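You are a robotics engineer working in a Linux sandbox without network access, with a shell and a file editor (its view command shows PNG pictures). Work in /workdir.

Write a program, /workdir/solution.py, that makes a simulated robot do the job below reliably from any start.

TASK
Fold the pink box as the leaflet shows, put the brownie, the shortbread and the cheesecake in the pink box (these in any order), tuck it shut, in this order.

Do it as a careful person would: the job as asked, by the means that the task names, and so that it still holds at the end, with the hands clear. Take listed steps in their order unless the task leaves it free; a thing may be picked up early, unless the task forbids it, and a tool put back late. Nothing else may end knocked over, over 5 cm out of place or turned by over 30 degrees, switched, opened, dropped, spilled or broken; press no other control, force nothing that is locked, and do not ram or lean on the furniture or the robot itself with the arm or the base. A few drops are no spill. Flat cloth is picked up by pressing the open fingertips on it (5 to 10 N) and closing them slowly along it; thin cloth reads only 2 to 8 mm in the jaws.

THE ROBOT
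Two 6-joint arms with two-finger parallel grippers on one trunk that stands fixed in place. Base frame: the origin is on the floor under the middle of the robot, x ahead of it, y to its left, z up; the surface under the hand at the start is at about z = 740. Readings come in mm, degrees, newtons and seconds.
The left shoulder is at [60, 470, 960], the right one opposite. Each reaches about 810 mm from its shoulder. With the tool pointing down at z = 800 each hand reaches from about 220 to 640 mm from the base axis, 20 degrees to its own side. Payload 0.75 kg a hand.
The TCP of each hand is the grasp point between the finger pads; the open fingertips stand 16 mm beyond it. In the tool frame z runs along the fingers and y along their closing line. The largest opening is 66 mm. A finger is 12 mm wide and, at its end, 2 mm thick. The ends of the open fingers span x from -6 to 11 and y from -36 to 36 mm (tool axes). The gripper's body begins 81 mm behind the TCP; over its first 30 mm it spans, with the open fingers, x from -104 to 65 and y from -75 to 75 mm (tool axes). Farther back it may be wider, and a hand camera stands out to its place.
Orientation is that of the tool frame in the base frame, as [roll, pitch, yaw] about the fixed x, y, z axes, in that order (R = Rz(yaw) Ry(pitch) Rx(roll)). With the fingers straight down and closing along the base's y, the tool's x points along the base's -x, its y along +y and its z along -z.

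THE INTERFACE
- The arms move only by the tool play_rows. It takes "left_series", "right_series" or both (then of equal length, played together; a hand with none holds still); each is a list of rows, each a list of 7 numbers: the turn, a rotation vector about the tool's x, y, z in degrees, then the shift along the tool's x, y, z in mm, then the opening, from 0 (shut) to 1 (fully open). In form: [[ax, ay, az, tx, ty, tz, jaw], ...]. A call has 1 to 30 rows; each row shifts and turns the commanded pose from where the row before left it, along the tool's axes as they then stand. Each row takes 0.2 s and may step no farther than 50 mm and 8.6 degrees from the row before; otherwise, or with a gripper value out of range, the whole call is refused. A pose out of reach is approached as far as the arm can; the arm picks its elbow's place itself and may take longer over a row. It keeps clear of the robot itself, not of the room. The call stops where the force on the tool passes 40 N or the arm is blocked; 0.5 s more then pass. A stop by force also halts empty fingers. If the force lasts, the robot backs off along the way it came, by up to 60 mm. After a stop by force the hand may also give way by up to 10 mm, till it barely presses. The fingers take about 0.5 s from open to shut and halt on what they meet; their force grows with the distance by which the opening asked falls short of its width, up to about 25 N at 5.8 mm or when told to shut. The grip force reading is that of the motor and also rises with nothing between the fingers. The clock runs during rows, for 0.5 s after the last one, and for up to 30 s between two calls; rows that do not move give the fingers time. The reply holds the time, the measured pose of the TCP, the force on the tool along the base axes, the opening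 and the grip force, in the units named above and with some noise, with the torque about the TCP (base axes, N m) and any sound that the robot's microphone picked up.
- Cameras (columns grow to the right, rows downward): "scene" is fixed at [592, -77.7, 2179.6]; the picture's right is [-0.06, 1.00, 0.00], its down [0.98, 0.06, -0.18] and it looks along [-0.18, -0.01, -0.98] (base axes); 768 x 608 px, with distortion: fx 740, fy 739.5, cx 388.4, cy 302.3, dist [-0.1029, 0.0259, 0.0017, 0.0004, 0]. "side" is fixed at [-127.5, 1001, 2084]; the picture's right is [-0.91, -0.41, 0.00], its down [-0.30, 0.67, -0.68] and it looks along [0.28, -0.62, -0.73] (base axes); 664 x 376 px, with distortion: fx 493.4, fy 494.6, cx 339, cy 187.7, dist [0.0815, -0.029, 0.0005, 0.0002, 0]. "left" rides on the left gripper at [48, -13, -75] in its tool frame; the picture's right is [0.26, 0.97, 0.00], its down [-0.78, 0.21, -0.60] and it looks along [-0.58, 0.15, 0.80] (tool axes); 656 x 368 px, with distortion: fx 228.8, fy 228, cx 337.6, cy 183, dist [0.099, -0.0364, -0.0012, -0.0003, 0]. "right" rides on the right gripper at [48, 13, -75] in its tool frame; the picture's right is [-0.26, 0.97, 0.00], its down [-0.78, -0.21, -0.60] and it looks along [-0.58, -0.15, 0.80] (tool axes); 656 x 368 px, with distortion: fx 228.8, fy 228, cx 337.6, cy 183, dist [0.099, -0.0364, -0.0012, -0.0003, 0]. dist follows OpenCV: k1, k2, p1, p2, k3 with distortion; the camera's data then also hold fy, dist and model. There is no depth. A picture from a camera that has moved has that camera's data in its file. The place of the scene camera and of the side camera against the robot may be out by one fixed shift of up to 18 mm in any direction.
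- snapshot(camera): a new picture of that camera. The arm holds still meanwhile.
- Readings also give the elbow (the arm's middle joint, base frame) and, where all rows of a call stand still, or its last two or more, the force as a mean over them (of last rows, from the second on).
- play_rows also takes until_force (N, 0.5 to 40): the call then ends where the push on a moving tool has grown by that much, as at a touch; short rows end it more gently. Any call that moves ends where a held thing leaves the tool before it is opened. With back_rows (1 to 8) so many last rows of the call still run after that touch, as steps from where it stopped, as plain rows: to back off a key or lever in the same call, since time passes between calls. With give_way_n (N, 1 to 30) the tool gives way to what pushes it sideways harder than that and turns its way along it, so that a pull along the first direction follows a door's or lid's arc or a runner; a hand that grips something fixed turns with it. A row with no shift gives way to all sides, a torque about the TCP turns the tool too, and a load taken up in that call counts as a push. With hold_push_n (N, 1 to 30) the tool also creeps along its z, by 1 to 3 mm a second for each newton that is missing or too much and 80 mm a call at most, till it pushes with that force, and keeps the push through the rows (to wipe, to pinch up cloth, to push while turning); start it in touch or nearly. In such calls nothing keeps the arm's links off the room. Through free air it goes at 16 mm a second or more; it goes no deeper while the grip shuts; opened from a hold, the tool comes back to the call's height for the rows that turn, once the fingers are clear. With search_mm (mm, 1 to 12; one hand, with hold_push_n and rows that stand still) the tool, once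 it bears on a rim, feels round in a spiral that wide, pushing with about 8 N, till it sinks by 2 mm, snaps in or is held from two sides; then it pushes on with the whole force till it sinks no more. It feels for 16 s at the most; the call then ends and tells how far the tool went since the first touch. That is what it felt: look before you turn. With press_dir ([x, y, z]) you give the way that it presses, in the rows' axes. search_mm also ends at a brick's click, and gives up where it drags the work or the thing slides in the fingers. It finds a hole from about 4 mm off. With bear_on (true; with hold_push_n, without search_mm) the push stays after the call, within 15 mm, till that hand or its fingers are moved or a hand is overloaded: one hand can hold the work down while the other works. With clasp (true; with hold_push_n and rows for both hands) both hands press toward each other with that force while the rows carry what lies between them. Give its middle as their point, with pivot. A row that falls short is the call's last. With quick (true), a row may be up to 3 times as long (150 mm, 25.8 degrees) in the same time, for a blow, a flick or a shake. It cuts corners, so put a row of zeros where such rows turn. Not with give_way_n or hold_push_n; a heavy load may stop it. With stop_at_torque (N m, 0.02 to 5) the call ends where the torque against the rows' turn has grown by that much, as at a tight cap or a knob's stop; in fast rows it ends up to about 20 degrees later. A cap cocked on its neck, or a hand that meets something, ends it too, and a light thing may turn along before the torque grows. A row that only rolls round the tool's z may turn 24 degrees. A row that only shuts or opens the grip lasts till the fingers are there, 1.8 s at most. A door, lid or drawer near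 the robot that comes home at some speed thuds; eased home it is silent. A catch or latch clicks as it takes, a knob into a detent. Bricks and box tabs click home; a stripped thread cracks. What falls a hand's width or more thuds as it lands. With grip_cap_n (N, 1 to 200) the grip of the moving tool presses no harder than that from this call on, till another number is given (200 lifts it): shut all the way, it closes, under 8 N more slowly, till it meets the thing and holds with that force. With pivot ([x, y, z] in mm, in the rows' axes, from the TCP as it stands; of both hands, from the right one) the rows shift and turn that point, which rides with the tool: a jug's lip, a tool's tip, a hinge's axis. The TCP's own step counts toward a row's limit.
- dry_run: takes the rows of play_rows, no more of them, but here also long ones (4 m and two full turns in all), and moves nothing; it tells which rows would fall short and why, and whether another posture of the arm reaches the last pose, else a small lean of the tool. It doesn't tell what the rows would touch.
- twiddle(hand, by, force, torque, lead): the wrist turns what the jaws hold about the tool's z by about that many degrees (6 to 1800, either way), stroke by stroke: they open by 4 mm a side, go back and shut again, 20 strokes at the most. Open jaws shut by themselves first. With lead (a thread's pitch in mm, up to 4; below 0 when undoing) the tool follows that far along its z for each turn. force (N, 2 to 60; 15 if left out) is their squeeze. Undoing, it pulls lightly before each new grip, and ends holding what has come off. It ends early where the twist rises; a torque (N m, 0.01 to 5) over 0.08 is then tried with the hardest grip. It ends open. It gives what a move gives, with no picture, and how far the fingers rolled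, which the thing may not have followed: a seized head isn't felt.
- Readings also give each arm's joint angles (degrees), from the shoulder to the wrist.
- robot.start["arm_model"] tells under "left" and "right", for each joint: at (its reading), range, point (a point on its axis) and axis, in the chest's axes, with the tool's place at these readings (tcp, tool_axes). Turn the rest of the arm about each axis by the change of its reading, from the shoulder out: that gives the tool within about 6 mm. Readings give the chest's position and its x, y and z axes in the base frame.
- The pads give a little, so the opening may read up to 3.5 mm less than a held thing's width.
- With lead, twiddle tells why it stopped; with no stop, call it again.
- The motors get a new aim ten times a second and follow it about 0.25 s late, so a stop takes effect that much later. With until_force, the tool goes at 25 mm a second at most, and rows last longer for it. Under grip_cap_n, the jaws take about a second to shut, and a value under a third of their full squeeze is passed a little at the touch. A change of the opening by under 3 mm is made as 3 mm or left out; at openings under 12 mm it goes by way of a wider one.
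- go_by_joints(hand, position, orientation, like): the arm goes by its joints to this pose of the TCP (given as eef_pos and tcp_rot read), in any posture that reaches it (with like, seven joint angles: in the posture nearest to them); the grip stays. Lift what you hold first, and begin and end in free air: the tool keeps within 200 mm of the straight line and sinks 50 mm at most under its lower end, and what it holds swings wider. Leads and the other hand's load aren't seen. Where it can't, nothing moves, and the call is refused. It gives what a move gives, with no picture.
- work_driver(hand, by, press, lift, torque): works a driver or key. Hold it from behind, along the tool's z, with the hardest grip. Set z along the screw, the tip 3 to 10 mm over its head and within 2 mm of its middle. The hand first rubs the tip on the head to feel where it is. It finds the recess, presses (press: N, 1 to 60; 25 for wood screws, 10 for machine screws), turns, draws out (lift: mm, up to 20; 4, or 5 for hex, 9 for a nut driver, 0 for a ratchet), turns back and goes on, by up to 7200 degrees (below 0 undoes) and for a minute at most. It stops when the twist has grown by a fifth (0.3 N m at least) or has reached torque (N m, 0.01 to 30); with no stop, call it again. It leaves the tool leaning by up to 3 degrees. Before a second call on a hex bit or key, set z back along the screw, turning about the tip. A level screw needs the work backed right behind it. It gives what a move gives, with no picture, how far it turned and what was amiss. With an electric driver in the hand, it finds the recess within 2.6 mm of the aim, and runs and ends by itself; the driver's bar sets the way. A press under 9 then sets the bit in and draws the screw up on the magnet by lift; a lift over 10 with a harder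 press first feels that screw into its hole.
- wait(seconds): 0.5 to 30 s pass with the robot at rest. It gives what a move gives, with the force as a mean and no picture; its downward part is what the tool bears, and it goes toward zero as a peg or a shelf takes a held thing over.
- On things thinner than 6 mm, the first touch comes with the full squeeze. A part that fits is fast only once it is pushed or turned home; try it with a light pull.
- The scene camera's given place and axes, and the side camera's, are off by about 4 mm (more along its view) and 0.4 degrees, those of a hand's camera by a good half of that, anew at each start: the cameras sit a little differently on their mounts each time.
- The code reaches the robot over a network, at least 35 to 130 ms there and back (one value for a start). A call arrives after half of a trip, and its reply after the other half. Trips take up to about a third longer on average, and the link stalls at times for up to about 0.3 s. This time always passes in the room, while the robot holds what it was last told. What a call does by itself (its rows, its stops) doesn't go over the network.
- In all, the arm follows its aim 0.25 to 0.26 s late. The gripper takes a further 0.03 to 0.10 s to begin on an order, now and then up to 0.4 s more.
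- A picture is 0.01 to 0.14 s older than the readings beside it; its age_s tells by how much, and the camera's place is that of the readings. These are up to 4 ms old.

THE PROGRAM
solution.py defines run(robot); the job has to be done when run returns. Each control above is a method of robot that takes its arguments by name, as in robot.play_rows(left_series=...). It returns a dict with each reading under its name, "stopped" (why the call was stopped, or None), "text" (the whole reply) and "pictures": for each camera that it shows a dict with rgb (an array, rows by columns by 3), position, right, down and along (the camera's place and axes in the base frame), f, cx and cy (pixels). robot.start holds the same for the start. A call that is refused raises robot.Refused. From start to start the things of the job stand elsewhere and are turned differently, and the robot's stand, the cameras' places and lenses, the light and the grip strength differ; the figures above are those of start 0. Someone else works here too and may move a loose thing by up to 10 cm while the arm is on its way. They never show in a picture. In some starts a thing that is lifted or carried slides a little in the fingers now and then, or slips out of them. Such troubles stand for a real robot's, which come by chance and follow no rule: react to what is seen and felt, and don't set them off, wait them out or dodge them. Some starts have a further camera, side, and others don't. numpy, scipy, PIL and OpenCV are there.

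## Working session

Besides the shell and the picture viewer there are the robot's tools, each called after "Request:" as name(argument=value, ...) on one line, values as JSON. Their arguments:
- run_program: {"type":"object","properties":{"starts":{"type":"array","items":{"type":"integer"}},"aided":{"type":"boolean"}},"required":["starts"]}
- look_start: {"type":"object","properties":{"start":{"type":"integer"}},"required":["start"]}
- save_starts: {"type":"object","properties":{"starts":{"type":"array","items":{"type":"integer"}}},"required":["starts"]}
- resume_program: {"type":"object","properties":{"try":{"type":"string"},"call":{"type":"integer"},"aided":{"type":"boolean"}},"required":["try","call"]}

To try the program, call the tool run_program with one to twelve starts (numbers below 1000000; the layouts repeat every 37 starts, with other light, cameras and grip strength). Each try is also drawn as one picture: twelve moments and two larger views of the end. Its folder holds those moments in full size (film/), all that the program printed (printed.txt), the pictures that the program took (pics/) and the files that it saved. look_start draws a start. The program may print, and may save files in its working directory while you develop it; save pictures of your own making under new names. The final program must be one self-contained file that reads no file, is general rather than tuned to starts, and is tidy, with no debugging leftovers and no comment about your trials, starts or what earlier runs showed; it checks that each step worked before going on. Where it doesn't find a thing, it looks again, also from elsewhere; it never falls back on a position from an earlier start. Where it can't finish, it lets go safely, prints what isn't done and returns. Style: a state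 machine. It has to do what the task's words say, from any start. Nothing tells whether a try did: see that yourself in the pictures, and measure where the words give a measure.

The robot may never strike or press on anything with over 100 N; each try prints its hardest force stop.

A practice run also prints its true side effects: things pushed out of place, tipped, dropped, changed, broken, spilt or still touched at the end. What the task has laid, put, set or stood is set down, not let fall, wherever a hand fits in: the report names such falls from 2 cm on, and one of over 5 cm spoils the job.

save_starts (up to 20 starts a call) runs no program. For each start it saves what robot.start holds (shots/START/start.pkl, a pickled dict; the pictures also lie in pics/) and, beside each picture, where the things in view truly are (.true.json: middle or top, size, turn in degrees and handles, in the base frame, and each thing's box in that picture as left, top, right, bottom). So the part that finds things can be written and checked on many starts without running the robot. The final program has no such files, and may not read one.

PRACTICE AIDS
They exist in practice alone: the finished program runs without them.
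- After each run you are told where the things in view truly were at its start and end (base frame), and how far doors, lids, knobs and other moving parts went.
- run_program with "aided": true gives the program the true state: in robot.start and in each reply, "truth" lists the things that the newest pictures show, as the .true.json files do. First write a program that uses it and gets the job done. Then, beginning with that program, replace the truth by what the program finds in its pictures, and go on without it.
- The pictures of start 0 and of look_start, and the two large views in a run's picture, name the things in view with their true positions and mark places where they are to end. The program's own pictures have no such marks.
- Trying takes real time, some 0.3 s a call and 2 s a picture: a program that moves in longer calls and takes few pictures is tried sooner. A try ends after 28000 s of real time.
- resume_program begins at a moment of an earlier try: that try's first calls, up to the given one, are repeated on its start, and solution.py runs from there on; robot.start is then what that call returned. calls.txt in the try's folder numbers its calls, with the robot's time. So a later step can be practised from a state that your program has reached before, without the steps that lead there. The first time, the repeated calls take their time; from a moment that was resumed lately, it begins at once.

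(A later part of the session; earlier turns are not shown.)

Request:
run_program(starts=[79,80,83,89,74,76,81,82,84,85,86,88], aided=true)

```text
start 79: the program ran to its end; ended at 2606 s after 1059 calls; force stops 0; side effects: none; picture: runs/091_start79/film.png
truly, at the start (base frame, mm): pink box middle [378.0, -94.0, 741.0], turned -175.0 degrees; brownie middle [416.0, 212.0, 751.0], turned -138.0 degrees; pink box inside top [378.0, -96.0, 743.0], turned -175.0 degrees; shortbread middle [358.0, 323.0, 749.0], turned 161.0 degrees; cheesecake middle [648.0, 286.0, 751.0], turned -109.0 degrees; pink box front wall middle [368.0, 28.0, 741.0], turned to -0.0 degrees (shut 90.0, open 0.0); pink box right side middle [262.0, -104.0, 741.0], turned to 0.0 degrees (shut 90.0, open 0.0); pink box wall top middle [365.0, 56.0, 741.0], turned to -0.0 degrees (shut 90.0, open 0.0); pink box right front ear middle [251.0, 18.0, 741.0], turned to -0.0 degrees (shut 90.0, open 0.0); pink box inner wall middle [363.0, 85.0, 741.0], turned to 0.0 degrees (shut 90.0, open 0.0); pink box left side middle [495.0, -84.0, 741.0], turned to 0.0 degrees (shut 90.0, open 0.0); pink box left front ear middle [484.0, 38.0, 741.0], turned to -0.0 degrees (shut 90.0, open 0.0); pink box back wall middle [389.0, -216.0, 741.0], turned to -0.0 degrees (shut 90.0, open 0.0); pink box right back ear middle [272.0, -226.0, 741.0], turned to 0.0 degrees (shut 90.0, open 0.0); pink box left back ear middle [506.0, -205.0, 741.0], turned to 0.0 degrees (shut 90.0, open 0.0); pink box lid middle [399.0, -333.0, 741.0], turned to 0.0 degrees (shut 90.0, open 0.0)
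truly, at the end (base frame, mm): pink box middle [368.0, 14.0, 741.0], turned 180.0 degrees; brownie middle [360.0, -16.0, 754.0], turned -90.0 degrees; pink box inside top [368.0, 12.0, 743.0], turned 180.0 degrees; shortbread middle [328.0, 47.0, 752.0], turned 179.0 degrees; cheesecake middle [408.0, 47.0, 754.0], turned 0.0 degrees; pink box wall top middle [368.0, 107.0, 793.0], turned to 78.9 degrees (shut 90.0, open 0.0); pink box right front ear middle [305.0, 108.0, 767.0], turned to 89.6 degrees (shut 90.0, open 0.0)
truly, parts that move: pink box front wall turns from 90 (shut) to 0 (open) degrees: -0 at the start, -0.2 to 90.6 on the way, 89.6 at the end; pink box right side turns from 90 (shut) to 0 (open) degrees: 0 at the start, 0 to 138.3 on the way, 89.2 at the end; pink box wall top turns from 90 (shut) to 0 (open) degrees: -0 at the start, -0 to 80.1 on the way, 78.9 at the end; pink box right front ear turns from 90 (shut) to 0 (open) degrees: -0 at the start, -5.5 to 137 on the way, 89.6 at the end; pink box inner wall turns from 90 (shut) to 0 (open) degrees: 0 at the start, 0 to 125.4 on the way, 100.1 at the end; pink box left side turns from 90 (shut) to 0 (open) degrees: 0 at the start, 0 to 138.3 on the way, 89.2 at the end; pink box left front ear turns from 90 (shut) to 0 (open) degrees: -0 at the start, -5.5 to 138.6 on the way, 89.6 at the end; pink box back wall turns from 90 (shut) to 0 (open) degrees: -0 at the start, -1.2 to 90.5 on the way, 89.6 at the end
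END None troubles 0 visits 1 1 2 1 6 4 3 2 2 2 5 3 6 3 5 3 2 3 3 2 2 4 calls 1059 sim 2606 real 1602 cpu 148

start 80: the program ran to its end; ended at 2684 s after 1115 calls; force stops 0; side effects: none; picture: runs/091_start80/film.png
truly, at the start (base frame, mm): pink box middle [341.0, -159.0, 741.0], turned -169.0 degrees; brownie middle [320.0, 125.0, 751.0], turned 178.0 degrees; pink box inside top [341.0, -161.0, 743.0], turned -169.0 degrees; shortbread middle [396.0, 205.0, 749.0], turned 170.0 degrees; cheesecake middle [626.0, 87.0, 751.0], turned -130.0 degrees; pink box back wall middle [365.0, -279.0, 741.0], turned to -0.0 degrees (shut 90.0, open 0.0); pink box left side middle [455.0, -136.0, 741.0], turned to 0.0 degrees (shut 90.0, open 0.0); pink box inner wall middle [305.0, 17.0, 741.0], turned to 0.0 degrees (shut 90.0, open 0.0); pink box left back ear middle [480.0, -256.0, 741.0], turned to 0.0 degrees (shut 90.0, open 0.0); pink box right side middle [226.0, -183.0, 741.0], turned to 0.0 degrees (shut 90.0, open 0.0); pink box wall top middle [311.0, -11.0, 741.0], turned to -0.0 degrees (shut 90.0, open 0.0); pink box right back ear middle [250.0, -302.0, 741.0], turned to 0.0 degrees (shut 90.0, open 0.0); pink box front wall middle [316.0, -40.0, 741.0], turned to -0.0 degrees (shut 90.0, open 0.0); pink box left front ear middle [431.0, -16.0, 741.0], turned to -0.0 degrees (shut 90.0, open 0.0); pink box lid middle [388.0, -394.0, 741.0], turned to 0.0 degrees (shut 90.0, open 0.0); pink box right front ear middle [202.0, -63.0, 741.0], turned to -0.0 degrees (shut 90.0, open 0.0)
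truly, at the end (base frame, mm): pink box middle [372.0, 12.0, 741.0], turned 178.0 degrees; brownie middle [364.0, -14.0, 754.0], turned -92.0 degrees; pink box inside top [372.0, 11.0, 743.0], turned 178.0 degrees; shortbread middle [336.0, 48.0, 752.0], turned 178.0 degrees; cheesecake middle [413.0, 44.0, 754.0], turned -2.0 degrees; brass vane wheel middle [624.0, 680.0, 805.0], turned -90.0 degrees; pink box wall top middle [375.0, 106.0, 793.0], turned to 78.9 degrees (shut 90.0, open 0.0); pink box right front ear middle [312.0, 107.0, 767.0], turned to 89.6 degrees (shut 90.0, open 0.0)
truly, parts that move: pink box back wall turns from 90 (shut) to 0 (open) degrees: -0 at the start, -0.9 to 90.5 on the way, 89.9 at the end; pink box left side turns from 90 (shut) to 0 (open) degrees: 0 at the start, 0 to 138.1 on the way, 89.1 at the end; pink box inner wall turns from 90 (shut) to 0 (open) degrees: 0 at the start, 0 to 122.6 on the way, 100.2 at the end; pink box left back ear turns from 90 (shut) to 0 (open) degrees: 0 at the start, -5.4 to 153.5 on the way, 89.6 at the end; pink box right side turns from 90 (shut) to 0 (open) degrees: 0 at the start, 0 to 137.8 on the way, 89.1 at the end; pink box wall top turns from 90 (shut) to 0 (open) degrees: -0 at the start, -0 to 80 on the way, 78.9 at the end; pink box right back ear turns from 90 (shut) to 0 (open) degrees: 0 at the start, -4.9 to 153 on the way, 89.6 at the end; pink box front wall turns from 90 (shut) to 0 (open) degrees: -0 at the start, -0.2 to 90.6 on the way, 89.6 at the end
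END None troubles 2 visits 1 1 5 4 5 4 3 2 2 2 4 3 6 3 5 3 2 3 3 2 3 3 calls 1115 sim 2684 real 1526 cpu 113

start 83: the program ran to its end; ended at 2757 s after 1126 calls; force stops 0; side effects: none; picture: runs/091_start83/film.png
truly, at the start (base frame, mm): pink box middle [426.0, -46.0, 741.0], turned 168.0 degrees; brownie middle [314.0, 182.0, 751.0], turned -22.0 degrees; pink box inside top [426.0, -48.0, 743.0], turned 168.0 degrees; shortbread middle [375.0, 311.0, 749.0], turned 7.0 degrees; cheesecake middle [639.0, 284.0, 751.0], turned -113.0 degrees; pink box right side middle [311.0, -22.0, 741.0], turned to 0.0 degrees (shut 90.0, open 0.0); pink box right back ear middle [287.0, -141.0, 741.0], turned to 0.0 degrees (shut 90.0, open 0.0); pink box back wall middle [401.0, -166.0, 741.0], turned to -0.0 degrees (shut 90.0, open 0.0); pink box right front ear middle [337.0, 98.0, 741.0], turned to -0.0 degrees (shut 90.0, open 0.0); pink box front wall middle [451.0, 73.0, 741.0], turned to -0.0 degrees (shut 90.0, open 0.0); pink box left side middle [541.0, -70.0, 741.0], turned to 0.0 degrees (shut 90.0, open 0.0); pink box wall top middle [457.0, 102.0, 741.0], turned to -0.0 degrees (shut 90.0, open 0.0); pink box inner wall middle [463.0, 130.0, 741.0], turned to 0.0 degrees (shut 90.0, open 0.0); pink box left back ear middle [516.0, -189.0, 741.0], turned to 0.0 degrees (shut 90.0, open 0.0); pink box right lid wing middle [271.0, -262.0, 741.0], turned to 0.0 degrees (shut 90.0, open 0.0); pink box lid middle [377.0, -280.0, 741.0], turned to 0.0 degrees (shut 90.0, open 0.0)
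truly, at the end (base frame, mm): pink box middle [369.0, 20.0, 741.0], turned 179.0 degrees; brownie middle [363.0, -13.0, 754.0], turned -1.0 degrees; pink box inside top [369.0, 18.0, 743.0], turned 179.0 degrees; shortbread middle [330.0, 57.0, 752.0], turned 178.0 degrees; cheesecake middle [407.0, 54.0, 754.0], turned -1.0 degrees; pink box wall top middle [370.0, 113.0, 793.0], turned to 80.5 degrees (shut 90.0, open 0.0); pink box right front ear middle [308.0, 114.0, 767.0], turned to 89.6 degrees (shut 90.0, open 0.0); pink box front wall middle [370.0, 117.0, 767.0], turned to 89.5 degrees (shut 90.0, open 0.0)
truly, parts that move: pink box right side turns from 90 (shut) to 0 (open) degrees: 0 at the start, 0 to 137.6 on the way, 89.3 at the end; pink box right back ear turns from 90 (shut) to 0 (open) degrees: 0 at the start, -4.5 to 152.4 on the way, 89.8 at the end; pink box back wall turns from 90 (shut) to 0 (open) degrees: -0 at the start, -1.2 to 90.5 on the way, 90.3 at the end; pink box right front ear turns from 90 (shut) to 0 (open) degrees: -0 at the start, -4.4 to 139.1 on the way, 89.6 at the end; pink box front wall turns from 90 (shut) to 0 (open) degrees: -0 at the start, -0.2 to 91.2 on the way, 89.5 at the end; pink box left side turns from 90 (shut) to 0 (open) degrees: 0 at the start, 0 to 133.2 on the way, 89.3 at the end; pink box wall top turns from 90 (shut) to 0 (open) degrees: -0 at the start, -0 to 81.7 on the way, 80.5 at the end; pink box inner wall turns from 90 (shut) to 0 (open) degrees: 0 at the start, 0 to 121.7 on the way, 98.6 at the end
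END None troubles 1 visits 1 1 4 4 5 4 3 2 2 2 5 3 6 3 5 3 2 3 3 2 2 4 calls 1126 sim 2757 real 1657 cpu 150

start 89: the program ran to its end; ended at 504 s after 234 calls; force stops 0; side effects: none; picture: runs/091_start89/film.png
truly, at the start (base frame, mm): pink box middle [431.0, -188.0, 741.0], turned -178.0 degrees; brownie middle [577.0, 93.0, 751.0], turned -35.0 degrees; pink box inside top [431.0, -190.0, 743.0], turned -178.0 degrees; shortbread middle [484.0, 121.0, 749.0], turned -127.0 degrees; cheesecake middle [659.0, 113.0, 751.0], turned 102.0 degrees; pink box right side middle [314.0, -192.0, 741.0], turned to 0.0 degrees (shut 90.0, open 0.0); pink box front wall middle [427.0, -66.0, 741.0], turned to -0.0 degrees (shut 90.0, open 0.0); pink box right front ear middle [311.0, -69.0, 741.0], turned to -0.0 degrees (shut 90.0, open 0.0); pink box back wall middle [435.0, -310.0, 741.0], turned to -0.0 degrees (shut 90.0, open 0.0); pink box right back ear middle [318.0, -314.0, 741.0], turned to 0.0 degrees (shut 90.0, open 0.0); pink box wall top middle [427.0, -37.0, 741.0], turned to -0.0 degrees (shut 90.0, open 0.0); pink box left side middle [548.0, -185.0, 741.0], turned to 0.0 degrees (shut 90.0, open 0.0); pink box inner wall middle [426.0, -9.0, 741.0], turned to 0.0 degrees (shut 90.0, open 0.0); pink box left front ear middle [544.0, -62.0, 741.0], turned to -0.0 degrees (shut 90.0, open 0.0); pink box left back ear middle [552.0, -306.0, 741.0], turned to 0.0 degrees (shut 90.0, open 0.0); pink box lid middle [439.0, -427.0, 741.0], turned to 0.0 degrees (shut 90.0, open 0.0)
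truly, at the end (base frame, mm): pink box middle [431.0, -188.0, 741.0], turned -178.0 degrees; brownie middle [535.0, 315.0, 751.0], turned -17.0 degrees; pink box inside top [431.0, -190.0, 743.0], turned -178.0 degrees; shortbread middle [476.0, 216.0, 749.0], turned -120.0 degrees; cheesecake middle [663.0, 97.0, 751.0], turned 94.0 degrees; pink box right lid wing middle [332.0, -434.0, 741.0], turned to 0.0 degrees (shut 90.0, open 0.0); pink box lid middle [439.0, -427.0, 741.0], turned to 0.0 degrees (shut 90.0, open 0.0); pink box lid flap middle [442.0, -540.0, 741.0], turned to 0.0 degrees (shut 90.0, open 0.0); pink box right back ear middle [318.0, -314.0, 741.0], turned to 0.0 degrees (shut 90.0, open 0.0); pink box back wall middle [435.0, -310.0, 741.0], turned to -0.0 degrees (shut 90.0, open 0.0); pink box left lid wing middle [546.0, -427.0, 741.0], turned to 0.0 degrees (shut 90.0, open 0.0); pink box right side middle [314.0, -192.0, 741.0], turned to 0.0 degrees (shut 90.0, open 0.0); pink box left back ear middle [552.0, -306.0, 741.0], turned to 0.0 degrees (shut 90.0, open 0.0)
truly, parts that move: pink box right side turns from 90 (shut) to 0 (open) degrees: 0 at the start, 0 to 0 on the way, 0 at the end; pink box front wall turns from 90 (shut) to 0 (open) degrees: -0 at the start, -0 to -0 on the way, -0 at the end; pink box right front ear turns from 90 (shut) to 0 (open) degrees: -0 at the start, -0 to -0 on the way, -0 at the end; pink box back wall turns from 90 (shut) to 0 (open) degrees: -0 at the start, -0 to -0 on the way, -0 at the end; pink box right back ear turns from 90 (shut) to 0 (open) degrees: 0 at the start, 0 to 0 on the way, 0 at the end; pink box wall top turns from 90 (shut) to 0 (open) degrees: -0 at the start, -0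 to -0 on the way, -0 at the end; pink box left side turns from 90 (shut) to 0 (open) degrees: 0 at the start, 0 to 0 on the way, 0 at the end; pink box inner wall turns from 90 (shut) to 0 (open) degrees: 0 at the start, 0 to 0 on the way, 0 at the end
Not done: set the cakes aside, lay the blank straight, raise the far side, raise the near side, turn in the far back ear, turn in the near back ear, turn in the near front ear, turn in the far front ear, raise the inner wall, lock the front wall, raise the far wing, raise the flap, raise the near wing, square the near back ear, square the far back ear, raise the back wall, put in the cheesecake, put in the shortbread, put in the brownie, tuck the box shut
END set the cakes aside troubles 22 visits 1 1 24 calls 234 sim 504 real 368 cpu 133

start 74: the program ran to its end; ended at 2682 s after 1084 calls; force stops 0; side effects: none; picture: runs/091_start74/film.png
truly, at the start (base frame, mm): pink box middle [382.0, -159.0, 741.0], turned 156.0 degrees; brownie middle [333.0, 150.0, 751.0], turned 30.0 degrees; pink box inside top [381.0, -161.0, 743.0], turned 156.0 degrees; shortbread middle [305.0, 276.0, 749.0], turned -62.0 degrees; cheesecake middle [442.0, 141.0, 751.0], turned 73.0 degrees; pink box back wall middle [332.0, -271.0, 741.0], turned to -0.0 degrees (shut 90.0, open 0.0); pink box left side middle [489.0, -207.0, 741.0], turned to 0.0 degrees (shut 90.0, open 0.0); pink box right side middle [275.0, -111.0, 741.0], turned to 0.0 degrees (shut 90.0, open 0.0); pink box front wall middle [432.0, -48.0, 741.0], turned to -0.0 degrees (shut 90.0, open 0.0); pink box left back ear middle [439.0, -318.0, 741.0], turned to 0.0 degrees (shut 90.0, open 0.0); pink box right back ear middle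 [225.0, -222.0, 741.0], turned to 0.0 degrees (shut 90.0, open 0.0); pink box wall top middle [444.0, -21.0, 741.0], turned to -0.0 degrees (shut 90.0, open 0.0); pink box right front ear middle [325.0, 1.0, 741.0], turned to -0.0 degrees (shut 90.0, open 0.0); pink box left front ear middle [539.0, -95.0, 741.0], turned to -0.0 degrees (shut 90.0, open 0.0); pink box inner wall middle [455.0, 5.0, 741.0], turned to 0.0 degrees (shut 90.0, open 0.0); pink box lid middle [284.0, -377.0, 741.0], turned to 0.0 degrees (shut 90.0, open 0.0)
truly, at the end (base frame, mm): pink box middle [367.0, 24.0, 741.0], turned 178.0 degrees; brownie middle [357.0, -4.0, 754.0], turned 88.0 degrees; pink box inside top [367.0, 22.0, 743.0], turned 178.0 degrees; shortbread middle [331.0, 59.0, 752.0], turned -2.0 degrees; cheesecake middle [407.0, 57.0, 754.0], turned 178.0 degrees; pink box wall top middle [370.0, 117.0, 793.0], turned to 80.6 degrees (shut 90.0, open 0.0); pink box right front ear middle [307.0, 119.0, 767.0], turned to 89.6 degrees (shut 90.0, open 0.0); pink box front wall middle [370.0, 120.0, 767.0], turned to 89.5 degrees (shut 90.0, open 0.0)
truly, parts that move: pink box back wall turns from 90 (shut) to 0 (open) degrees: -0 at the start, -0.8 to 90.5 on the way, 87.1 at the end; pink box left side turns from 90 (shut) to 0 (open) degrees: 0 at the start, 0 to 138.2 on the way, 89.4 at the end; pink box right side turns from 90 (shut) to 0 (open) degrees: 0 at the start, 0 to 137.6 on the way, 89.4 at the end; pink box front wall turns from 90 (shut) to 0 (open) degrees: -0 at the start, -0.2 to 90.5 on the way, 89.5 at the end; pink box left back ear turns from 90 (shut) to 0 (open) degrees: 0 at the start, -5.4 to 152.9 on the way, 89.4 at the end; pink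 box right back ear turns from 90 (shut) to 0 (open) degrees: 0 at the start, -4.5 to 152.8 on the way, 89.4 at the end; pink box wall top turns from 90 (shut) to 0 (open) degrees: -0 at the start, -0 to 81.7 on the way, 80.6 at the end; pink box right front ear turns from 90 (shut) to 0 (open) degrees: -0 at the start, -4.4 to 139.6 on the way, 89.6 at the end
END None troubles 0 visits 1 1 3 4 5 4 3 2 2 2 5 3 5 3 5 3 2 3 3 2 2 5 calls 1084 sim 2682 real 1595 cpu 148

start 76: the program ran to its end; ended at 2673 s after 1106 calls; force stops 0; side effects: none; picture: runs/091_start76/film.png
truly, at the start (base frame, mm): pink box middle [441.0, -74.0, 741.0], turned 172.0 degrees; brownie middle [627.0, 112.0, 751.0], turned -22.0 degrees; pink box inside top [441.0, -75.0, 743.0], turned 172.0 degrees; shortbread middle [422.0, 255.0, 749.0], turned 97.0 degrees; cheesecake middle [333.0, 180.0, 751.0], turned 30.0 degrees; pink box right side middle [325.0, -57.0, 741.0], turned to 0.0 degrees (shut 90.0, open 0.0); pink box right back ear middle [308.0, -178.0, 741.0], turned to 0.0 degrees (shut 90.0, open 0.0); pink box back wall middle [424.0, -195.0, 741.0], turned to -0.0 degrees (shut 90.0, open 0.0); pink box right front ear middle [342.0, 64.0, 741.0], turned to -0.0 degrees (shut 90.0, open 0.0); pink box front wall middle [458.0, 47.0, 741.0], turned to -0.0 degrees (shut 90.0, open 0.0); pink box right lid wing middle [301.0, -299.0, 741.0], turned to 0.0 degrees (shut 90.0, open 0.0); pink box lid middle [408.0, -311.0, 741.0], turned to 0.0 degrees (shut 90.0, open 0.0); pink box wall top middle [462.0, 76.0, 741.0], turned to -0.0 degrees (shut 90.0, open 0.0); pink box left side middle [557.0, -90.0, 741.0], turned to 0.0 degrees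 (shut 90.0, open 0.0); pink box left back ear middle [540.0, -211.0, 741.0], turned to 0.0 degrees (shut 90.0, open 0.0); pink box inner wall middle [466.0, 104.0, 741.0], turned to 0.0 degrees (shut 90.0, open 0.0)
truly, at the end (base frame, mm): pink box middle [359.0, 26.0, 741.0], turned 178.0 degrees; brownie middle [351.0, -4.0, 754.0], turned -2.0 degrees; pink box inside top [359.0, 24.0, 743.0], turned 178.0 degrees; shortbread middle [322.0, 63.0, 752.0], turned 178.0 degrees; cheesecake middle [402.0, 56.0, 754.0], turned 178.0 degrees; pink box wall top middle [362.0, 119.0, 793.0], turned to 81.9 degrees (shut 90.0, open 0.0); pink box right front ear middle [299.0, 121.0, 767.0], turned to 89.6 degrees (shut 90.0, open 0.0); pink box front wall middle [362.0, 122.0, 767.0], turned to 89.5 degrees (shut 90.0, open 0.0); pink box inner wall middle [362.0, 115.0, 768.0], turned to 97.2 degrees (shut 90.0, open 0.0)
truly, parts that move: pink box right side turns from 90 (shut) to 0 (open) degrees: 0 at the start, 0 to 138.3 on the way, 89.2 at the end; pink box right back ear turns from 90 (shut) to 0 (open) degrees: 0 at the start, -5.6 to 151.8 on the way, 89.6 at the end; pink box back wall turns from 90 (shut) to 0 (open) degrees: -0 at the start, -1.1 to 89.8 on the way, 89.5 at the end; pink box right front ear turns from 90 (shut) to 0 (open) degrees: -0 at the start, -5.4 to 137.7 on the way, 89.6 at the end; pink box front wall turns from 90 (shut) to 0 (open) degrees: -0 at the start, -1 to 91.7 on the way, 89.5 at the end; pink box right lid wing turns from 90 (shut) to 0 (open) degrees: 0 at the start, 0 to 156.6 on the way, 93.1 at the end; pink box lid turns from 90 (shut) to 0 (open) degrees: 0 at the start, -1.4 to 90.5 on the way, 90.5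 at the end; pink box wall top turns from 90 (shut) to 0 (open) degrees: -0 at the start, -0 to 83 on the way, 81.9 at the end
END None troubles 0 visits 1 1 3 3 5 5 3 2 2 2 5 3 6 3 5 3 2 3 3 2 2 4 calls 1106 sim 2673 real 1532 cpu 108

start 81: the program ran to its end; ended at 2719 s after 1104 calls; force stops 0; side effects: none; picture: runs/091_start81/film.png
truly, at the start (base frame, mm): pink box middle [469.0, -137.0, 741.0], turned -164.0 degrees; brownie middle [543.0, 261.0, 751.0], turned -163.0 degrees; pink box inside top [470.0, -139.0, 743.0], turned -164.0 degrees; shortbread middle [419.0, 211.0, 749.0], turned -73.0 degrees; cheesecake middle [537.0, 175.0, 751.0], turned -172.0 degrees; pink box right front ear middle [323.0, -51.0, 741.0], turned to -0.0 degrees (shut 90.0, open 0.0); pink box right side middle [356.0, -169.0, 741.0], turned to 0.0 degrees (shut 90.0, open 0.0); pink box front wall middle [436.0, -19.0, 741.0], turned to -0.0 degrees (shut 90.0, open 0.0); pink box wall top middle [428.0, 8.0, 741.0], turned to -0.0 degrees (shut 90.0, open 0.0); pink box inner wall middle [421.0, 36.0, 741.0], turned to 0.0 degrees (shut 90.0, open 0.0); pink box right back ear middle [389.0, -286.0, 741.0], turned to 0.0 degrees (shut 90.0, open 0.0); pink box left front ear middle [549.0, 12.0, 741.0], turned to -0.0 degrees (shut 90.0, open 0.0); pink box back wall middle [502.0, -255.0, 741.0], turned to -0.0 degrees (shut 90.0, open 0.0); pink box left side middle [582.0, -106.0, 741.0], turned to 0.0 degrees (shut 90.0, open 0.0); pink box left back ear middle [615.0, -223.0, 741.0], turned to 0.0 degrees (shut 90.0, open 0.0); pink box right lid wing middle [431.0, -400.0, 741.0], turned to 0.0 degrees (shut 90.0, open 0.0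)
truly, at the end (base frame, mm): pink box middle [369.0, 21.0, 741.0], turned 180.0 degrees; brownie middle [361.0, -10.0, 754.0], turned -90.0 degrees; pink box inside top [369.0, 19.0, 743.0], turned 180.0 degrees; shortbread middle [329.0, 56.0, 752.0], turned 0.0 degrees; cheesecake middle [409.0, 55.0, 754.0], turned -1.0 degrees; pink box wall top middle [370.0, 115.0, 793.0], turned to 79.1 degrees (shut 90.0, open 0.0); pink box right front ear middle [307.0, 115.0, 768.0], turned to 89.6 degrees (shut 90.0, open 0.0)
truly, parts that move: pink box right front ear turns from 90 (shut) to 0 (open) degrees: -0 at the start, -5.4 to 138.5 on the way, 89.6 at the end; pink box right side turns from 90 (shut) to 0 (open) degrees: 0 at the start, 0 to 138.2 on the way, 89 at the end; pink box front wall turns from 90 (shut) to 0 (open) degrees: -0 at the start, -0.2 to 90.5 on the way, 89.5 at the end; pink box wall top turns from 90 (shut) to 0 (open) degrees: -0 at the start, -0 to 80.2 on the way, 79.1 at the end; pink box inner wall turns from 90 (shut) to 0 (open) degrees: 0 at the start, 0 to 124.5 on the way, 99.9 at the end; pink box right back ear turns from 90 (shut) to 0 (open) degrees: 0 at the start, -5.5 to 154.7 on the way, 89.6 at the end; pink box left front ear turns from 90 (shut) to 0 (open) degrees: -0 at the start, -4.6 to 137.7 on the way, 89.6 at the end; pink box back wall turns from 90 (shut) to 0 (open) degrees: -0 at the start, -0.9 to 90.5 on the way, 90 at the end
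END None troubles 0 visits 1 1 2 5 5 4 3 2 2 2 5 3 6 3 5 3 2 3 3 2 2 3 calls 1104 sim 2719 real 1585 cpu 139

start 82: the program ran to its end; ended at 2714 s after 1123 calls; force stops 0; side effects: none; picture: runs/091_start82/film.png
truly, at the start (base frame, mm): pink box middle [403.0, -156.0, 741.0], turned 179.0 degrees; brownie middle [291.0, 159.0, 751.0], turned -125.0 degrees; pink box inside top [403.0, -158.0, 743.0], turned 179.0 degrees; shortbread middle [394.0, 163.0, 749.0], turned 60.0 degrees; cheesecake middle [539.0, 135.0, 751.0], turned 57.0 degrees; pink box right side middle [286.0, -154.0, 741.0], turned to 0.0 degrees (shut 90.0, open 0.0); pink box right front ear middle [288.0, -32.0, 741.0], turned to -0.0 degrees (shut 90.0, open 0.0); pink box front wall middle [405.0, -34.0, 741.0], turned to -0.0 degrees (shut 90.0, open 0.0); pink box inner wall middle [406.0, 24.0, 741.0], turned to 0.0 degrees (shut 90.0, open 0.0); pink box wall top middle [405.0, -5.0, 741.0], turned to -0.0 degrees (shut 90.0, open 0.0); pink box right back ear middle [284.0, -276.0, 741.0], turned to 0.0 degrees (shut 90.0, open 0.0); pink box back wall middle [401.0, -278.0, 741.0], turned to -0.0 degrees (shut 90.0, open 0.0); pink box left side middle [520.0, -158.0, 741.0], turned to 0.0 degrees (shut 90.0, open 0.0); pink box left front ear middle [522.0, -35.0, 741.0], turned to -0.0 degrees (shut 90.0, open 0.0); pink box left back ear middle [518.0, -280.0, 741.0], turned to 0.0 degrees (shut 90.0, open 0.0); pink box right lid wing middle [292.0, -397.0, 741.0], turned to 0.0 degrees (shut 90.0, open 0.0)
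truly, at the end (base frame, mm): pink box middle [367.0, 24.0, 741.0], turned 179.0 degrees; brownie middle [359.0, -8.0, 754.0], turned -92.0 degrees; pink box inside top [367.0, 22.0, 743.0], turned 179.0 degrees; shortbread middle [328.0, 58.0, 752.0], turned 179.0 degrees; cheesecake middle [405.0, 58.0, 754.0], turned 178.0 degrees; brass vane wheel middle [624.0, 630.0, 805.0], turned -90.0 degrees; pink box wall top middle [369.0, 117.0, 793.0], turned to 81.0 degrees (shut 90.0, open 0.0); pink box right front ear middle [306.0, 118.0, 767.0], turned to 89.6 degrees (shut 90.0, open 0.0); steel bell bracket middle [509.0, 750.0, 779.0], turned -90.0 degrees; pink box front wall middle [369.0, 120.0, 767.0], turned to 89.5 degrees (shut 90.0, open 0.0)
truly, parts that move: pink box right side turns from 90 (shut) to 0 (open) degrees: 0 at the start, 0 to 138.3 on the way, 89.2 at the end; pink box right front ear turns from 90 (shut) to 0 (open) degrees: -0 at the start, -5.5 to 140.9 on the way, 89.6 at the end; pink box front wall turns from 90 (shut) to 0 (open) degrees: -0 at the start, -0.2 to 90.6 on the way, 89.5 at the end; pink box inner wall turns from 90 (shut) to 0 (open) degrees: 0 at the start, 0 to 123.2 on the way, 98.1 at the end; pink box wall top turns from 90 (shut) to 0 (open) degrees: -0 at the start, -0 to 82.2 on the way, 81 at the end; pink box right back ear turns from 90 (shut) to 0 (open) degrees: 0 at the start, -5.7 to 152.7 on the way, 89.6 at the end; pink box back wall turns from 90 (shut) to 0 (open) degrees: -0 at the start, -1.5 to 90.5 on the way, 90 at the end; pink box left side turns from 90 (shut) to 0 (open) degrees: 0 at the start, 0 to 136.7 on the way, 89.2 at the end
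END None troubles 2 visits 1 1 4 1 5 4 3 2 2 2 5 3 8 5 5 3 2 3 3 2 2 4 calls 1123 sim 2714 real 1511 cpu 111

start 84: the program ran to its end; ended at 2862 s after 1178 calls; force stops 0; side effects: none; picture: runs/091_start84/film.png
truly, at the start (base frame, mm): pink box middle [344.0, -248.0, 741.0], turned -160.0 degrees; brownie middle [332.0, 63.0, 751.0], turned -30.0 degrees; pink box inside top [345.0, -249.0, 743.0], turned -160.0 degrees; shortbread middle [451.0, 130.0, 749.0], turned 28.0 degrees; cheesecake middle [503.0, -15.0, 751.0], turned -1.0 degrees; pink box inner wall middle [284.0, -79.0, 741.0], turned to 0.0 degrees (shut 90.0, open 0.0); pink box left front ear middle [413.0, -93.0, 741.0], turned to -0.0 degrees (shut 90.0, open 0.0); pink box wall top middle [294.0, -105.0, 741.0], turned to -0.0 degrees (shut 90.0, open 0.0); pink box front wall middle [303.0, -133.0, 741.0], turned to -0.0 degrees (shut 90.0, open 0.0); pink box back wall middle [385.0, -363.0, 741.0], turned to -0.0 degrees (shut 90.0, open 0.0); pink box left side middle [455.0, -208.0, 741.0], turned to 0.0 degrees (shut 90.0, open 0.0); pink box right side middle [234.0, -287.0, 741.0], turned to 0.0 degrees (shut 90.0, open 0.0); pink box left back ear middle [495.0, -323.0, 741.0], turned to 0.0 degrees (shut 90.0, open 0.0); pink box right back ear middle [275.0, -402.0, 741.0], turned to 0.0 degrees (shut 90.0, open 0.0); pink box right front ear middle [193.0, -172.0, 741.0], turned to -0.0 degrees (shut 90.0, open 0.0); pink box lid middle [425.0, -473.0, 741.0], turned to 0.0 degrees (shut 90.0, open 0.0)
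truly, at the end (base frame, mm): pink box middle [371.0, 15.0, 741.0], turned 179.0 degrees; brownie middle [363.0, -16.0, 754.0], turned -2.0 degrees; pink box inside top [371.0, 14.0, 743.0], turned 179.0 degrees; shortbread middle [334.0, 51.0, 752.0], turned 178.0 degrees; cheesecake middle [410.0, 48.0, 754.0], turned 179.0 degrees; brass vane wheel middle [574.0, 580.0, 805.0], turned -90.0 degrees; steel bell bracket middle [459.0, 700.0, 779.0], turned -90.0 degrees; chime parts board middle [536.0, 635.0, 786.0], turned -90.0 degrees; pink box wall top middle [373.0, 109.0, 793.0], turned to 78.9 degrees (shut 90.0, open 0.0); pink box right front ear middle [311.0, 110.0, 767.0], turned to 89.6 degrees (shut 90.0, open 0.0)
truly, parts that move: pink box inner wall turns from 90 (shut) to 0 (open) degrees: 0 at the start, 0 to 124.7 on the way, 100.1 at the end; pink box left front ear turns from 90 (shut) to 0 (open) degrees: -0 at the start, -4.5 to 138.3 on the way, 89.6 at the end; pink box wall top turns from 90 (shut) to 0 (open) degrees: -0 at the start, -0 to 80 on the way, 78.9 at the end; pink box front wall turns from 90 (shut) to 0 (open) degrees: -0 at the start, -0.2 to 90.5 on the way, 89.6 at the end; pink box back wall turns from 90 (shut) to 0 (open) degrees: -0 at the start, -1.1 to 90.5 on the way, 87.2 at the end; pink box left side turns from 90 (shut) to 0 (open) degrees: 0 at the start, 0 to 137.7 on the way, 89.3 at the end; pink box right side turns from 90 (shut) to 0 (open) degrees: 0 at the start, 0 to 138.1 on the way, 89.3 at the end; pink box left back ear turns from 90 (shut) to 0 (open) degrees: 0 at the start, -4.7 to 152.8 on the way, 89.4 at the end
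END None troubles 0 visits 1 1 4 6 5 4 3 2 2 2 5 3 5 3 5 3 2 3 3 2 2 4 calls 1178 sim 2862 real 1655 cpu 153

start 85: the program ran to its end; ended at 2565 s after 1039 calls; force stops 0; side effects: none; picture: runs/091_start85/film.png
truly, at the start (base frame, mm): pink box middle [449.0, -212.0, 741.0], turned 166.0 degrees; brownie middle [599.0, 27.0, 751.0], turned 22.0 degrees; pink box inside top [449.0, -213.0, 743.0], turned 166.0 degrees; shortbread middle [367.0, 120.0, 749.0], turned -57.0 degrees; cheesecake middle [583.0, 246.0, 751.0], turned 25.0 degrees; pink box right side middle [336.0, -182.0, 741.0], turned to 0.0 degrees (shut 90.0, open 0.0); pink box right front ear middle [366.0, -64.0, 741.0], turned to -0.0 degrees (shut 90.0, open 0.0); pink box right back ear middle [306.0, -300.0, 741.0], turned to 0.0 degrees (shut 90.0, open 0.0); pink box front wall middle [480.0, -93.0, 741.0], turned to -0.0 degrees (shut 90.0, open 0.0); pink box wall top middle [487.0, -65.0, 741.0], turned to -0.0 degrees (shut 90.0, open 0.0); pink box back wall middle [419.0, -330.0, 741.0], turned to -0.0 degrees (shut 90.0, open 0.0); pink box inner wall middle [494.0, -38.0, 741.0], turned to 0.0 degrees (shut 90.0, open 0.0); pink box left side middle [563.0, -241.0, 741.0], turned to 0.0 degrees (shut 90.0, open 0.0); pink box right lid wing middle [285.0, -420.0, 741.0], turned to 0.0 degrees (shut 90.0, open 0.0); pink box left front ear middle [593.0, -122.0, 741.0], turned to -0.0 degrees (shut 90.0, open 0.0); pink box left back ear middle [532.0, -359.0, 741.0], turned to 0.0 degrees (shut 90.0, open 0.0)
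truly, at the end (base frame, mm): pink box middle [364.0, 17.0, 741.0], turned 178.0 degrees; brownie middle [355.0, -12.0, 754.0], turned 88.0 degrees; pink box inside top [364.0, 16.0, 743.0], turned 178.0 degrees; shortbread middle [329.0, 52.0, 752.0], turned -3.0 degrees; cheesecake middle [404.0, 50.0, 754.0], turned 178.0 degrees; pink box wall top middle [367.0, 111.0, 793.0], turned to 80.1 degrees (shut 90.0, open 0.0); pink box right front ear middle [305.0, 113.0, 767.0], turned to 89.6 degrees (shut 90.0, open 0.0); pink box front wall middle [367.0, 114.0, 767.0], turned to 89.5 degrees (shut 90.0, open 0.0)
truly, parts that move: pink box right side turns from 90 (shut) to 0 (open) degrees: 0 at the start, 0 to 138.2 on the way, 89.3 at the end; pink box right front ear turns from 90 (shut) to 0 (open) degrees: -0 at the start, -5.3 to 139.8 on the way, 89.6 at the end; pink box right back ear turns from 90 (shut) to 0 (open) degrees: 0 at the start, -5.5 to 148.6 on the way, 89.6 at the end; pink box front wall turns from 90 (shut) to 0 (open) degrees: -0 at the start, -0.2 to 90.6 on the way, 89.5 at the end; pink box wall top turns from 90 (shut) to 0 (open) degrees: -0 at the start, -0 to 81.3 on the way, 80.1 at the end; pink box back wall turns from 90 (shut) to 0 (open) degrees: -0 at the start, -1.2 to 90.5 on the way, 90 at the end; pink box inner wall turns from 90 (shut) to 0 (open) degrees: 0 at the start, 0 to 124.4 on the way, 99 at the end; pink box left side turns from 90 (shut) to 0 (open) degrees: 0 at the start, 0 to 137.4 on the way, 89.3 at the end
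END None troubles 0 visits 1 1 3 3 5 4 3 2 2 2 4 3 5 3 5 3 2 3 3 2 2 4 calls 1039 sim 2565 real 1530 cpu 141

start 86: the program ran to its end; ended at 2609 s after 1089 calls; force stops 0; side effects: none; picture: runs/091_start86/film.png
truly, at the start (base frame, mm): pink box middle [339.0, -192.0, 741.0], turned -179.0 degrees; brownie middle [465.0, 46.0, 751.0], turned -111.0 degrees; pink box inside top [339.0, -194.0, 743.0], turned -179.0 degrees; shortbread middle [286.0, 167.0, 749.0], turned 174.0 degrees; cheesecake middle [300.0, 61.0, 751.0], turned 176.0 degrees; pink box left side middle [456.0, -190.0, 741.0], turned to 0.0 degrees (shut 90.0, open 0.0); pink box left back ear middle [458.0, -312.0, 741.0], turned to 0.0 degrees (shut 90.0, open 0.0); pink box back wall middle [341.0, -315.0, 741.0], turned to -0.0 degrees (shut 90.0, open 0.0); pink box left front ear middle [454.0, -68.0, 741.0], turned to -0.0 degrees (shut 90.0, open 0.0); pink box front wall middle [337.0, -70.0, 741.0], turned to -0.0 degrees (shut 90.0, open 0.0); pink box right side middle [222.0, -194.0, 741.0], turned to 0.0 degrees (shut 90.0, open 0.0); pink box wall top middle [337.0, -41.0, 741.0], turned to -0.0 degrees (shut 90.0, open 0.0); pink box inner wall middle [336.0, -13.0, 741.0], turned to 0.0 degrees (shut 90.0, open 0.0); pink box right back ear middle [224.0, -316.0, 741.0], turned to 0.0 degrees (shut 90.0, open 0.0); pink box left lid wing middle [450.0, -433.0, 741.0], turned to 0.0 degrees (shut 90.0, open 0.0); pink box lid middle [343.0, -432.0, 741.0], turned to 0.0 degrees (shut 90.0, open 0.0)
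truly, at the end (base frame, mm): pink box middle [366.0, 23.0, 741.0], turned 176.0 degrees; brownie middle [356.0, -8.0, 754.0], turned -94.0 degrees; pink box inside top [366.0, 21.0, 743.0], turned 176.0 degrees; shortbread middle [329.0, 59.0, 752.0], turned -5.0 degrees; cheesecake middle [408.0, 54.0, 754.0], turned -5.0 degrees; pink box wall top middle [373.0, 116.0, 793.0], turned to 79.8 degrees (shut 90.0, open 0.0); pink box right front ear middle [310.0, 120.0, 767.0], turned to 89.6 degrees (shut 90.0, open 0.0); pink box front wall middle [373.0, 119.0, 767.0], turned to 89.5 degrees (shut 90.0, open 0.0)
truly, parts that move: pink box left side turns from 90 (shut) to 0 (open) degrees: 0 at the start, 0 to 138 on the way, 89.7 at the end; pink box left back ear turns from 90 (shut) to 0 (open) degrees: 0 at the start, -5.2 to 153.4 on the way, 89.4 at the end; pink box back wall turns from 90 (shut) to 0 (open) degrees: -0 at the start, -0.7 to 90.4 on the way, 87.3 at the end; pink box left front ear turns from 90 (shut) to 0 (open) degrees: -0 at the start, -5 to 141.7 on the way, 89.6 at the end; pink box front wall turns from 90 (shut) to 0 (open) degrees: -0 at the start, -0.2 to 90.6 on the way, 89.5 at the end; pink box right side turns from 90 (shut) to 0 (open) degrees: 0 at the start, 0 to 138.6 on the way, 89.3 at the end; pink box wall top turns from 90 (shut) to 0 (open) degrees: -0 at the start, -0 to 81.7 on the way, 79.8 at the end; pink box inner wall turns from 90 (shut) to 0 (open) degrees: 0 at the start, -0.1 to 127.8 on the way, 99.2 at the end
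END None troubles 1 visits 1 1 5 1 4 4 3 2 2 2 5 3 5 5 5 3 2 3 3 2 2 4 calls 1089 sim 2609 real 1441 cpu 107

start 88: the program ran to its end; ended at 2836 s after 1149 calls; force stops 0; side effects: none; picture: runs/091_start88/film.png
truly, at the start (base frame, mm): pink box middle [411.0, -153.0, 741.0], turned -165.0 degrees; brownie middle [398.0, 126.0, 751.0], turned 7.0 degrees; pink box inside top [411.0, -155.0, 743.0], turned -165.0 degrees; shortbread middle [506.0, 86.0, 749.0], turned -109.0 degrees; cheesecake middle [604.0, 142.0, 751.0], turned -166.0 degrees; pink box back wall middle [442.0, -271.0, 741.0], turned to -0.0 degrees (shut 90.0, open 0.0); pink box right back ear middle [328.0, -300.0, 741.0], turned to 0.0 degrees (shut 90.0, open 0.0); pink box right side middle [297.0, -183.0, 741.0], turned to 0.0 degrees (shut 90.0, open 0.0); pink box left back ear middle [555.0, -241.0, 741.0], turned to 0.0 degrees (shut 90.0, open 0.0); pink box left side middle [524.0, -123.0, 741.0], turned to 0.0 degrees (shut 90.0, open 0.0); pink box lid middle [471.0, -384.0, 741.0], turned to 0.0 degrees (shut 90.0, open 0.0); pink box right lid wing middle [368.0, -415.0, 741.0], turned to 0.0 degrees (shut 90.0, open 0.0); pink box front wall middle [380.0, -35.0, 741.0], turned to -0.0 degrees (shut 90.0, open 0.0); pink box right front ear middle [266.0, -64.0, 741.0], turned to -0.0 degrees (shut 90.0, open 0.0); pink box left lid wing middle [576.0, -361.0, 741.0], turned to 0.0 degrees (shut 90.0, open 0.0); pink box wall top middle [372.0, -7.0, 741.0], turned to -0.0 degrees (shut 90.0, open 0.0)
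truly, at the end (base frame, mm): pink box middle [374.0, 16.0, 741.0], turned 179.0 degrees; brownie middle [366.0, -14.0, 754.0], turned 89.0 degrees; pink box inside top [374.0, 14.0, 743.0], turned 179.0 degrees; shortbread middle [337.0, 51.0, 752.0], turned -2.0 degrees; cheesecake middle [416.0, 46.0, 754.0], turned -1.0 degrees; pink box wall top middle [376.0, 110.0, 793.0], turned to 80.6 degrees (shut 90.0, open 0.0)
truly, parts that move: pink box back wall turns from 90 (shut) to 0 (open) degrees: -0 at the start, -1.9 to 90.5 on the way, 90.3 at the end; pink box right back ear turns from 90 (shut) to 0 (open) degrees: 0 at the start, -0.6 to 153.1 on the way, 89.8 at the end; pink box right side turns from 90 (shut) to 0 (open) degrees: 0 at the start, 0 to 134.5 on the way, 89.1 at the end; pink box left back ear turns from 90 (shut) to 0 (open) degrees: 0 at the start, -0.3 to 150.8 on the way, 89.8 at the end; pink box left side turns from 90 (shut) to 0 (open) degrees: 0 at the start, 0 to 134.1 on the way, 89.1 at the end; pink box lid turns from 90 (shut) to 0 (open) degrees: 0 at the start, -1.5 to 88.6 on the way, 88.6 at the end; pink box right lid wing turns from 90 (shut) to 0 (open) degrees: 0 at the start, 0 to 154.9 on the way, 92 at the end; pink box front wall turns from 90 (shut) to 0 (open) degrees: -0 at the start, -0.3 to 90.6 on the way, 89.5 at the end
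END None troubles 0 visits 1 1 4 5 5 4 3 2 2 2 5 3 6 3 5 3 2 3 3 2 2 3 calls 1149 sim 2836 real 1568 cpu 122
```

```bash
cd /workdir; head -40 runs/091_start89/dbg.txt | cut -c1-200; echo; grep -h Trouble runs/091_start8[0236]/dbg.txt | cut -c1-200
```

```text
Done: survey the table
  cal [8, 8] [-0.5  0.2 -0.1  2.8 -1.6 -0.1] [-2.4 -0.2  0.2  4.2  0.9 -0.4]
  delta [ 1.3 -4.6  0. ]
Done: calibrate the arms
    cake shortbread [484.0, 121.0, 749.0] 0 err [ 1.7 -0.4 -1. ]
  > 46 102s move_cake left shortbread 56.0 [480. 210.  60.] margin 30
    sees 52 shortbread True 1.49 true [-1.7  0.4 -0.5]
    width 34.2 33.6
    cake shortbread [476.0, 216.0, 749.0] 0 err [ 2.7 -0.4  0. ]
    cake brownie [577.0, 93.0, 751.0] 0 err [ 1.7 -1.4 -1. ]
  > 67 143s move_cake left brownie 66.0 [540. 310.  72.] margin 8
    sees 73 brownie True 1.74 true [-1.7  1.4  0. ]
    width 43.6 43.6
    cake brownie [535.0, 315.0, 751.0] 0 err [ 2.7  0.6 -1. ]
    cake cheesecake [659.0, 113.0, 751.0] 0 err [ 0.7 -0.4  0. ]
  > 88 182s draw_cake left cheesecake [610. 139. 102.] margin 5
    sees 91 cheesecake False 0.93 true [-0.7  0.4 -0.5]
Trouble (set the cakes aside): the cheesecake is no longer there
    cake cheesecake [659.0, 113.0, 751.0] 0 err [ 1.7 -0.4  0. ]
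  > 97 200s draw_cake left cheesecake [611. 139. 102.] margin 5
    sees 103 cheesecake False 0.95 true [-1.7  0.4 -0.5]
Trouble (set the cakes aside): the cheesecake is no longer there
    cake cheesecake [659.0, 113.0, 751.0] 0 err [ 0.7 -0.4  0. ]
  > 109 222s draw_cake left cheesecake [610. 139. 102.] margin 5
    sees 115 cheesecake False 0.95 true [-0.7  0.4 -0.5]
Trouble (set the cakes aside): the cheesecake is no longer there
    cake cheesecake [659.0, 113.0, 751.0] 0 err [ 0.7 -0.4  0. ]
  > 121 243s draw_cake left cheesecake [610. 139. 102.] margin 5
    sees 127 cheesecake False 1.04 true [-0.7  0.4 -0.5]
Trouble (set the cakes aside): the cheesecake is no longer there
    cake cheesecake [659.0, 113.0, 751.0] 0 err [ 0.7 -0.4  0. ]
  > 133 264s draw_cake left cheesecake [610. 139. 102.] margin 5
    sees 139 cheesecake False 0.96 true [-0.7  0.4 -0.5]
Trouble (set the cakes aside): the cheesecake is no longer there
    cake cheesecake [659.0, 113.0, 751.0] 0 err [ 0.7 -0.4  0. ]
  > 145 286s draw_cake left cheesecake [610. 139. 102.] margin 5
    sees 151 cheesecake False 1.03 true [-0.7  0.4 -0.5]
Trouble (set the cakes aside): the cheesecake is no longer there
    cake cheesecake [659.0, 113.0, 751.0] 0 err [ 0.7 -0.4  0. ]
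  > 157 307s draw_cake left cheesecake [610. 139. 102.] margin 5

Trouble (set the cakes aside): the left arm cannot reach that far
Trouble (put in the brownie): the brownie is no longer there
Trouble (raise the far wing): the far wing slipped out of the pinch
Trouble (raise the far wing): the far wing slipped out of the pinch
Trouble (set the cakes aside): the brownie is no longer there
Trouble (set the cakes aside): the brownie is no longer there
```

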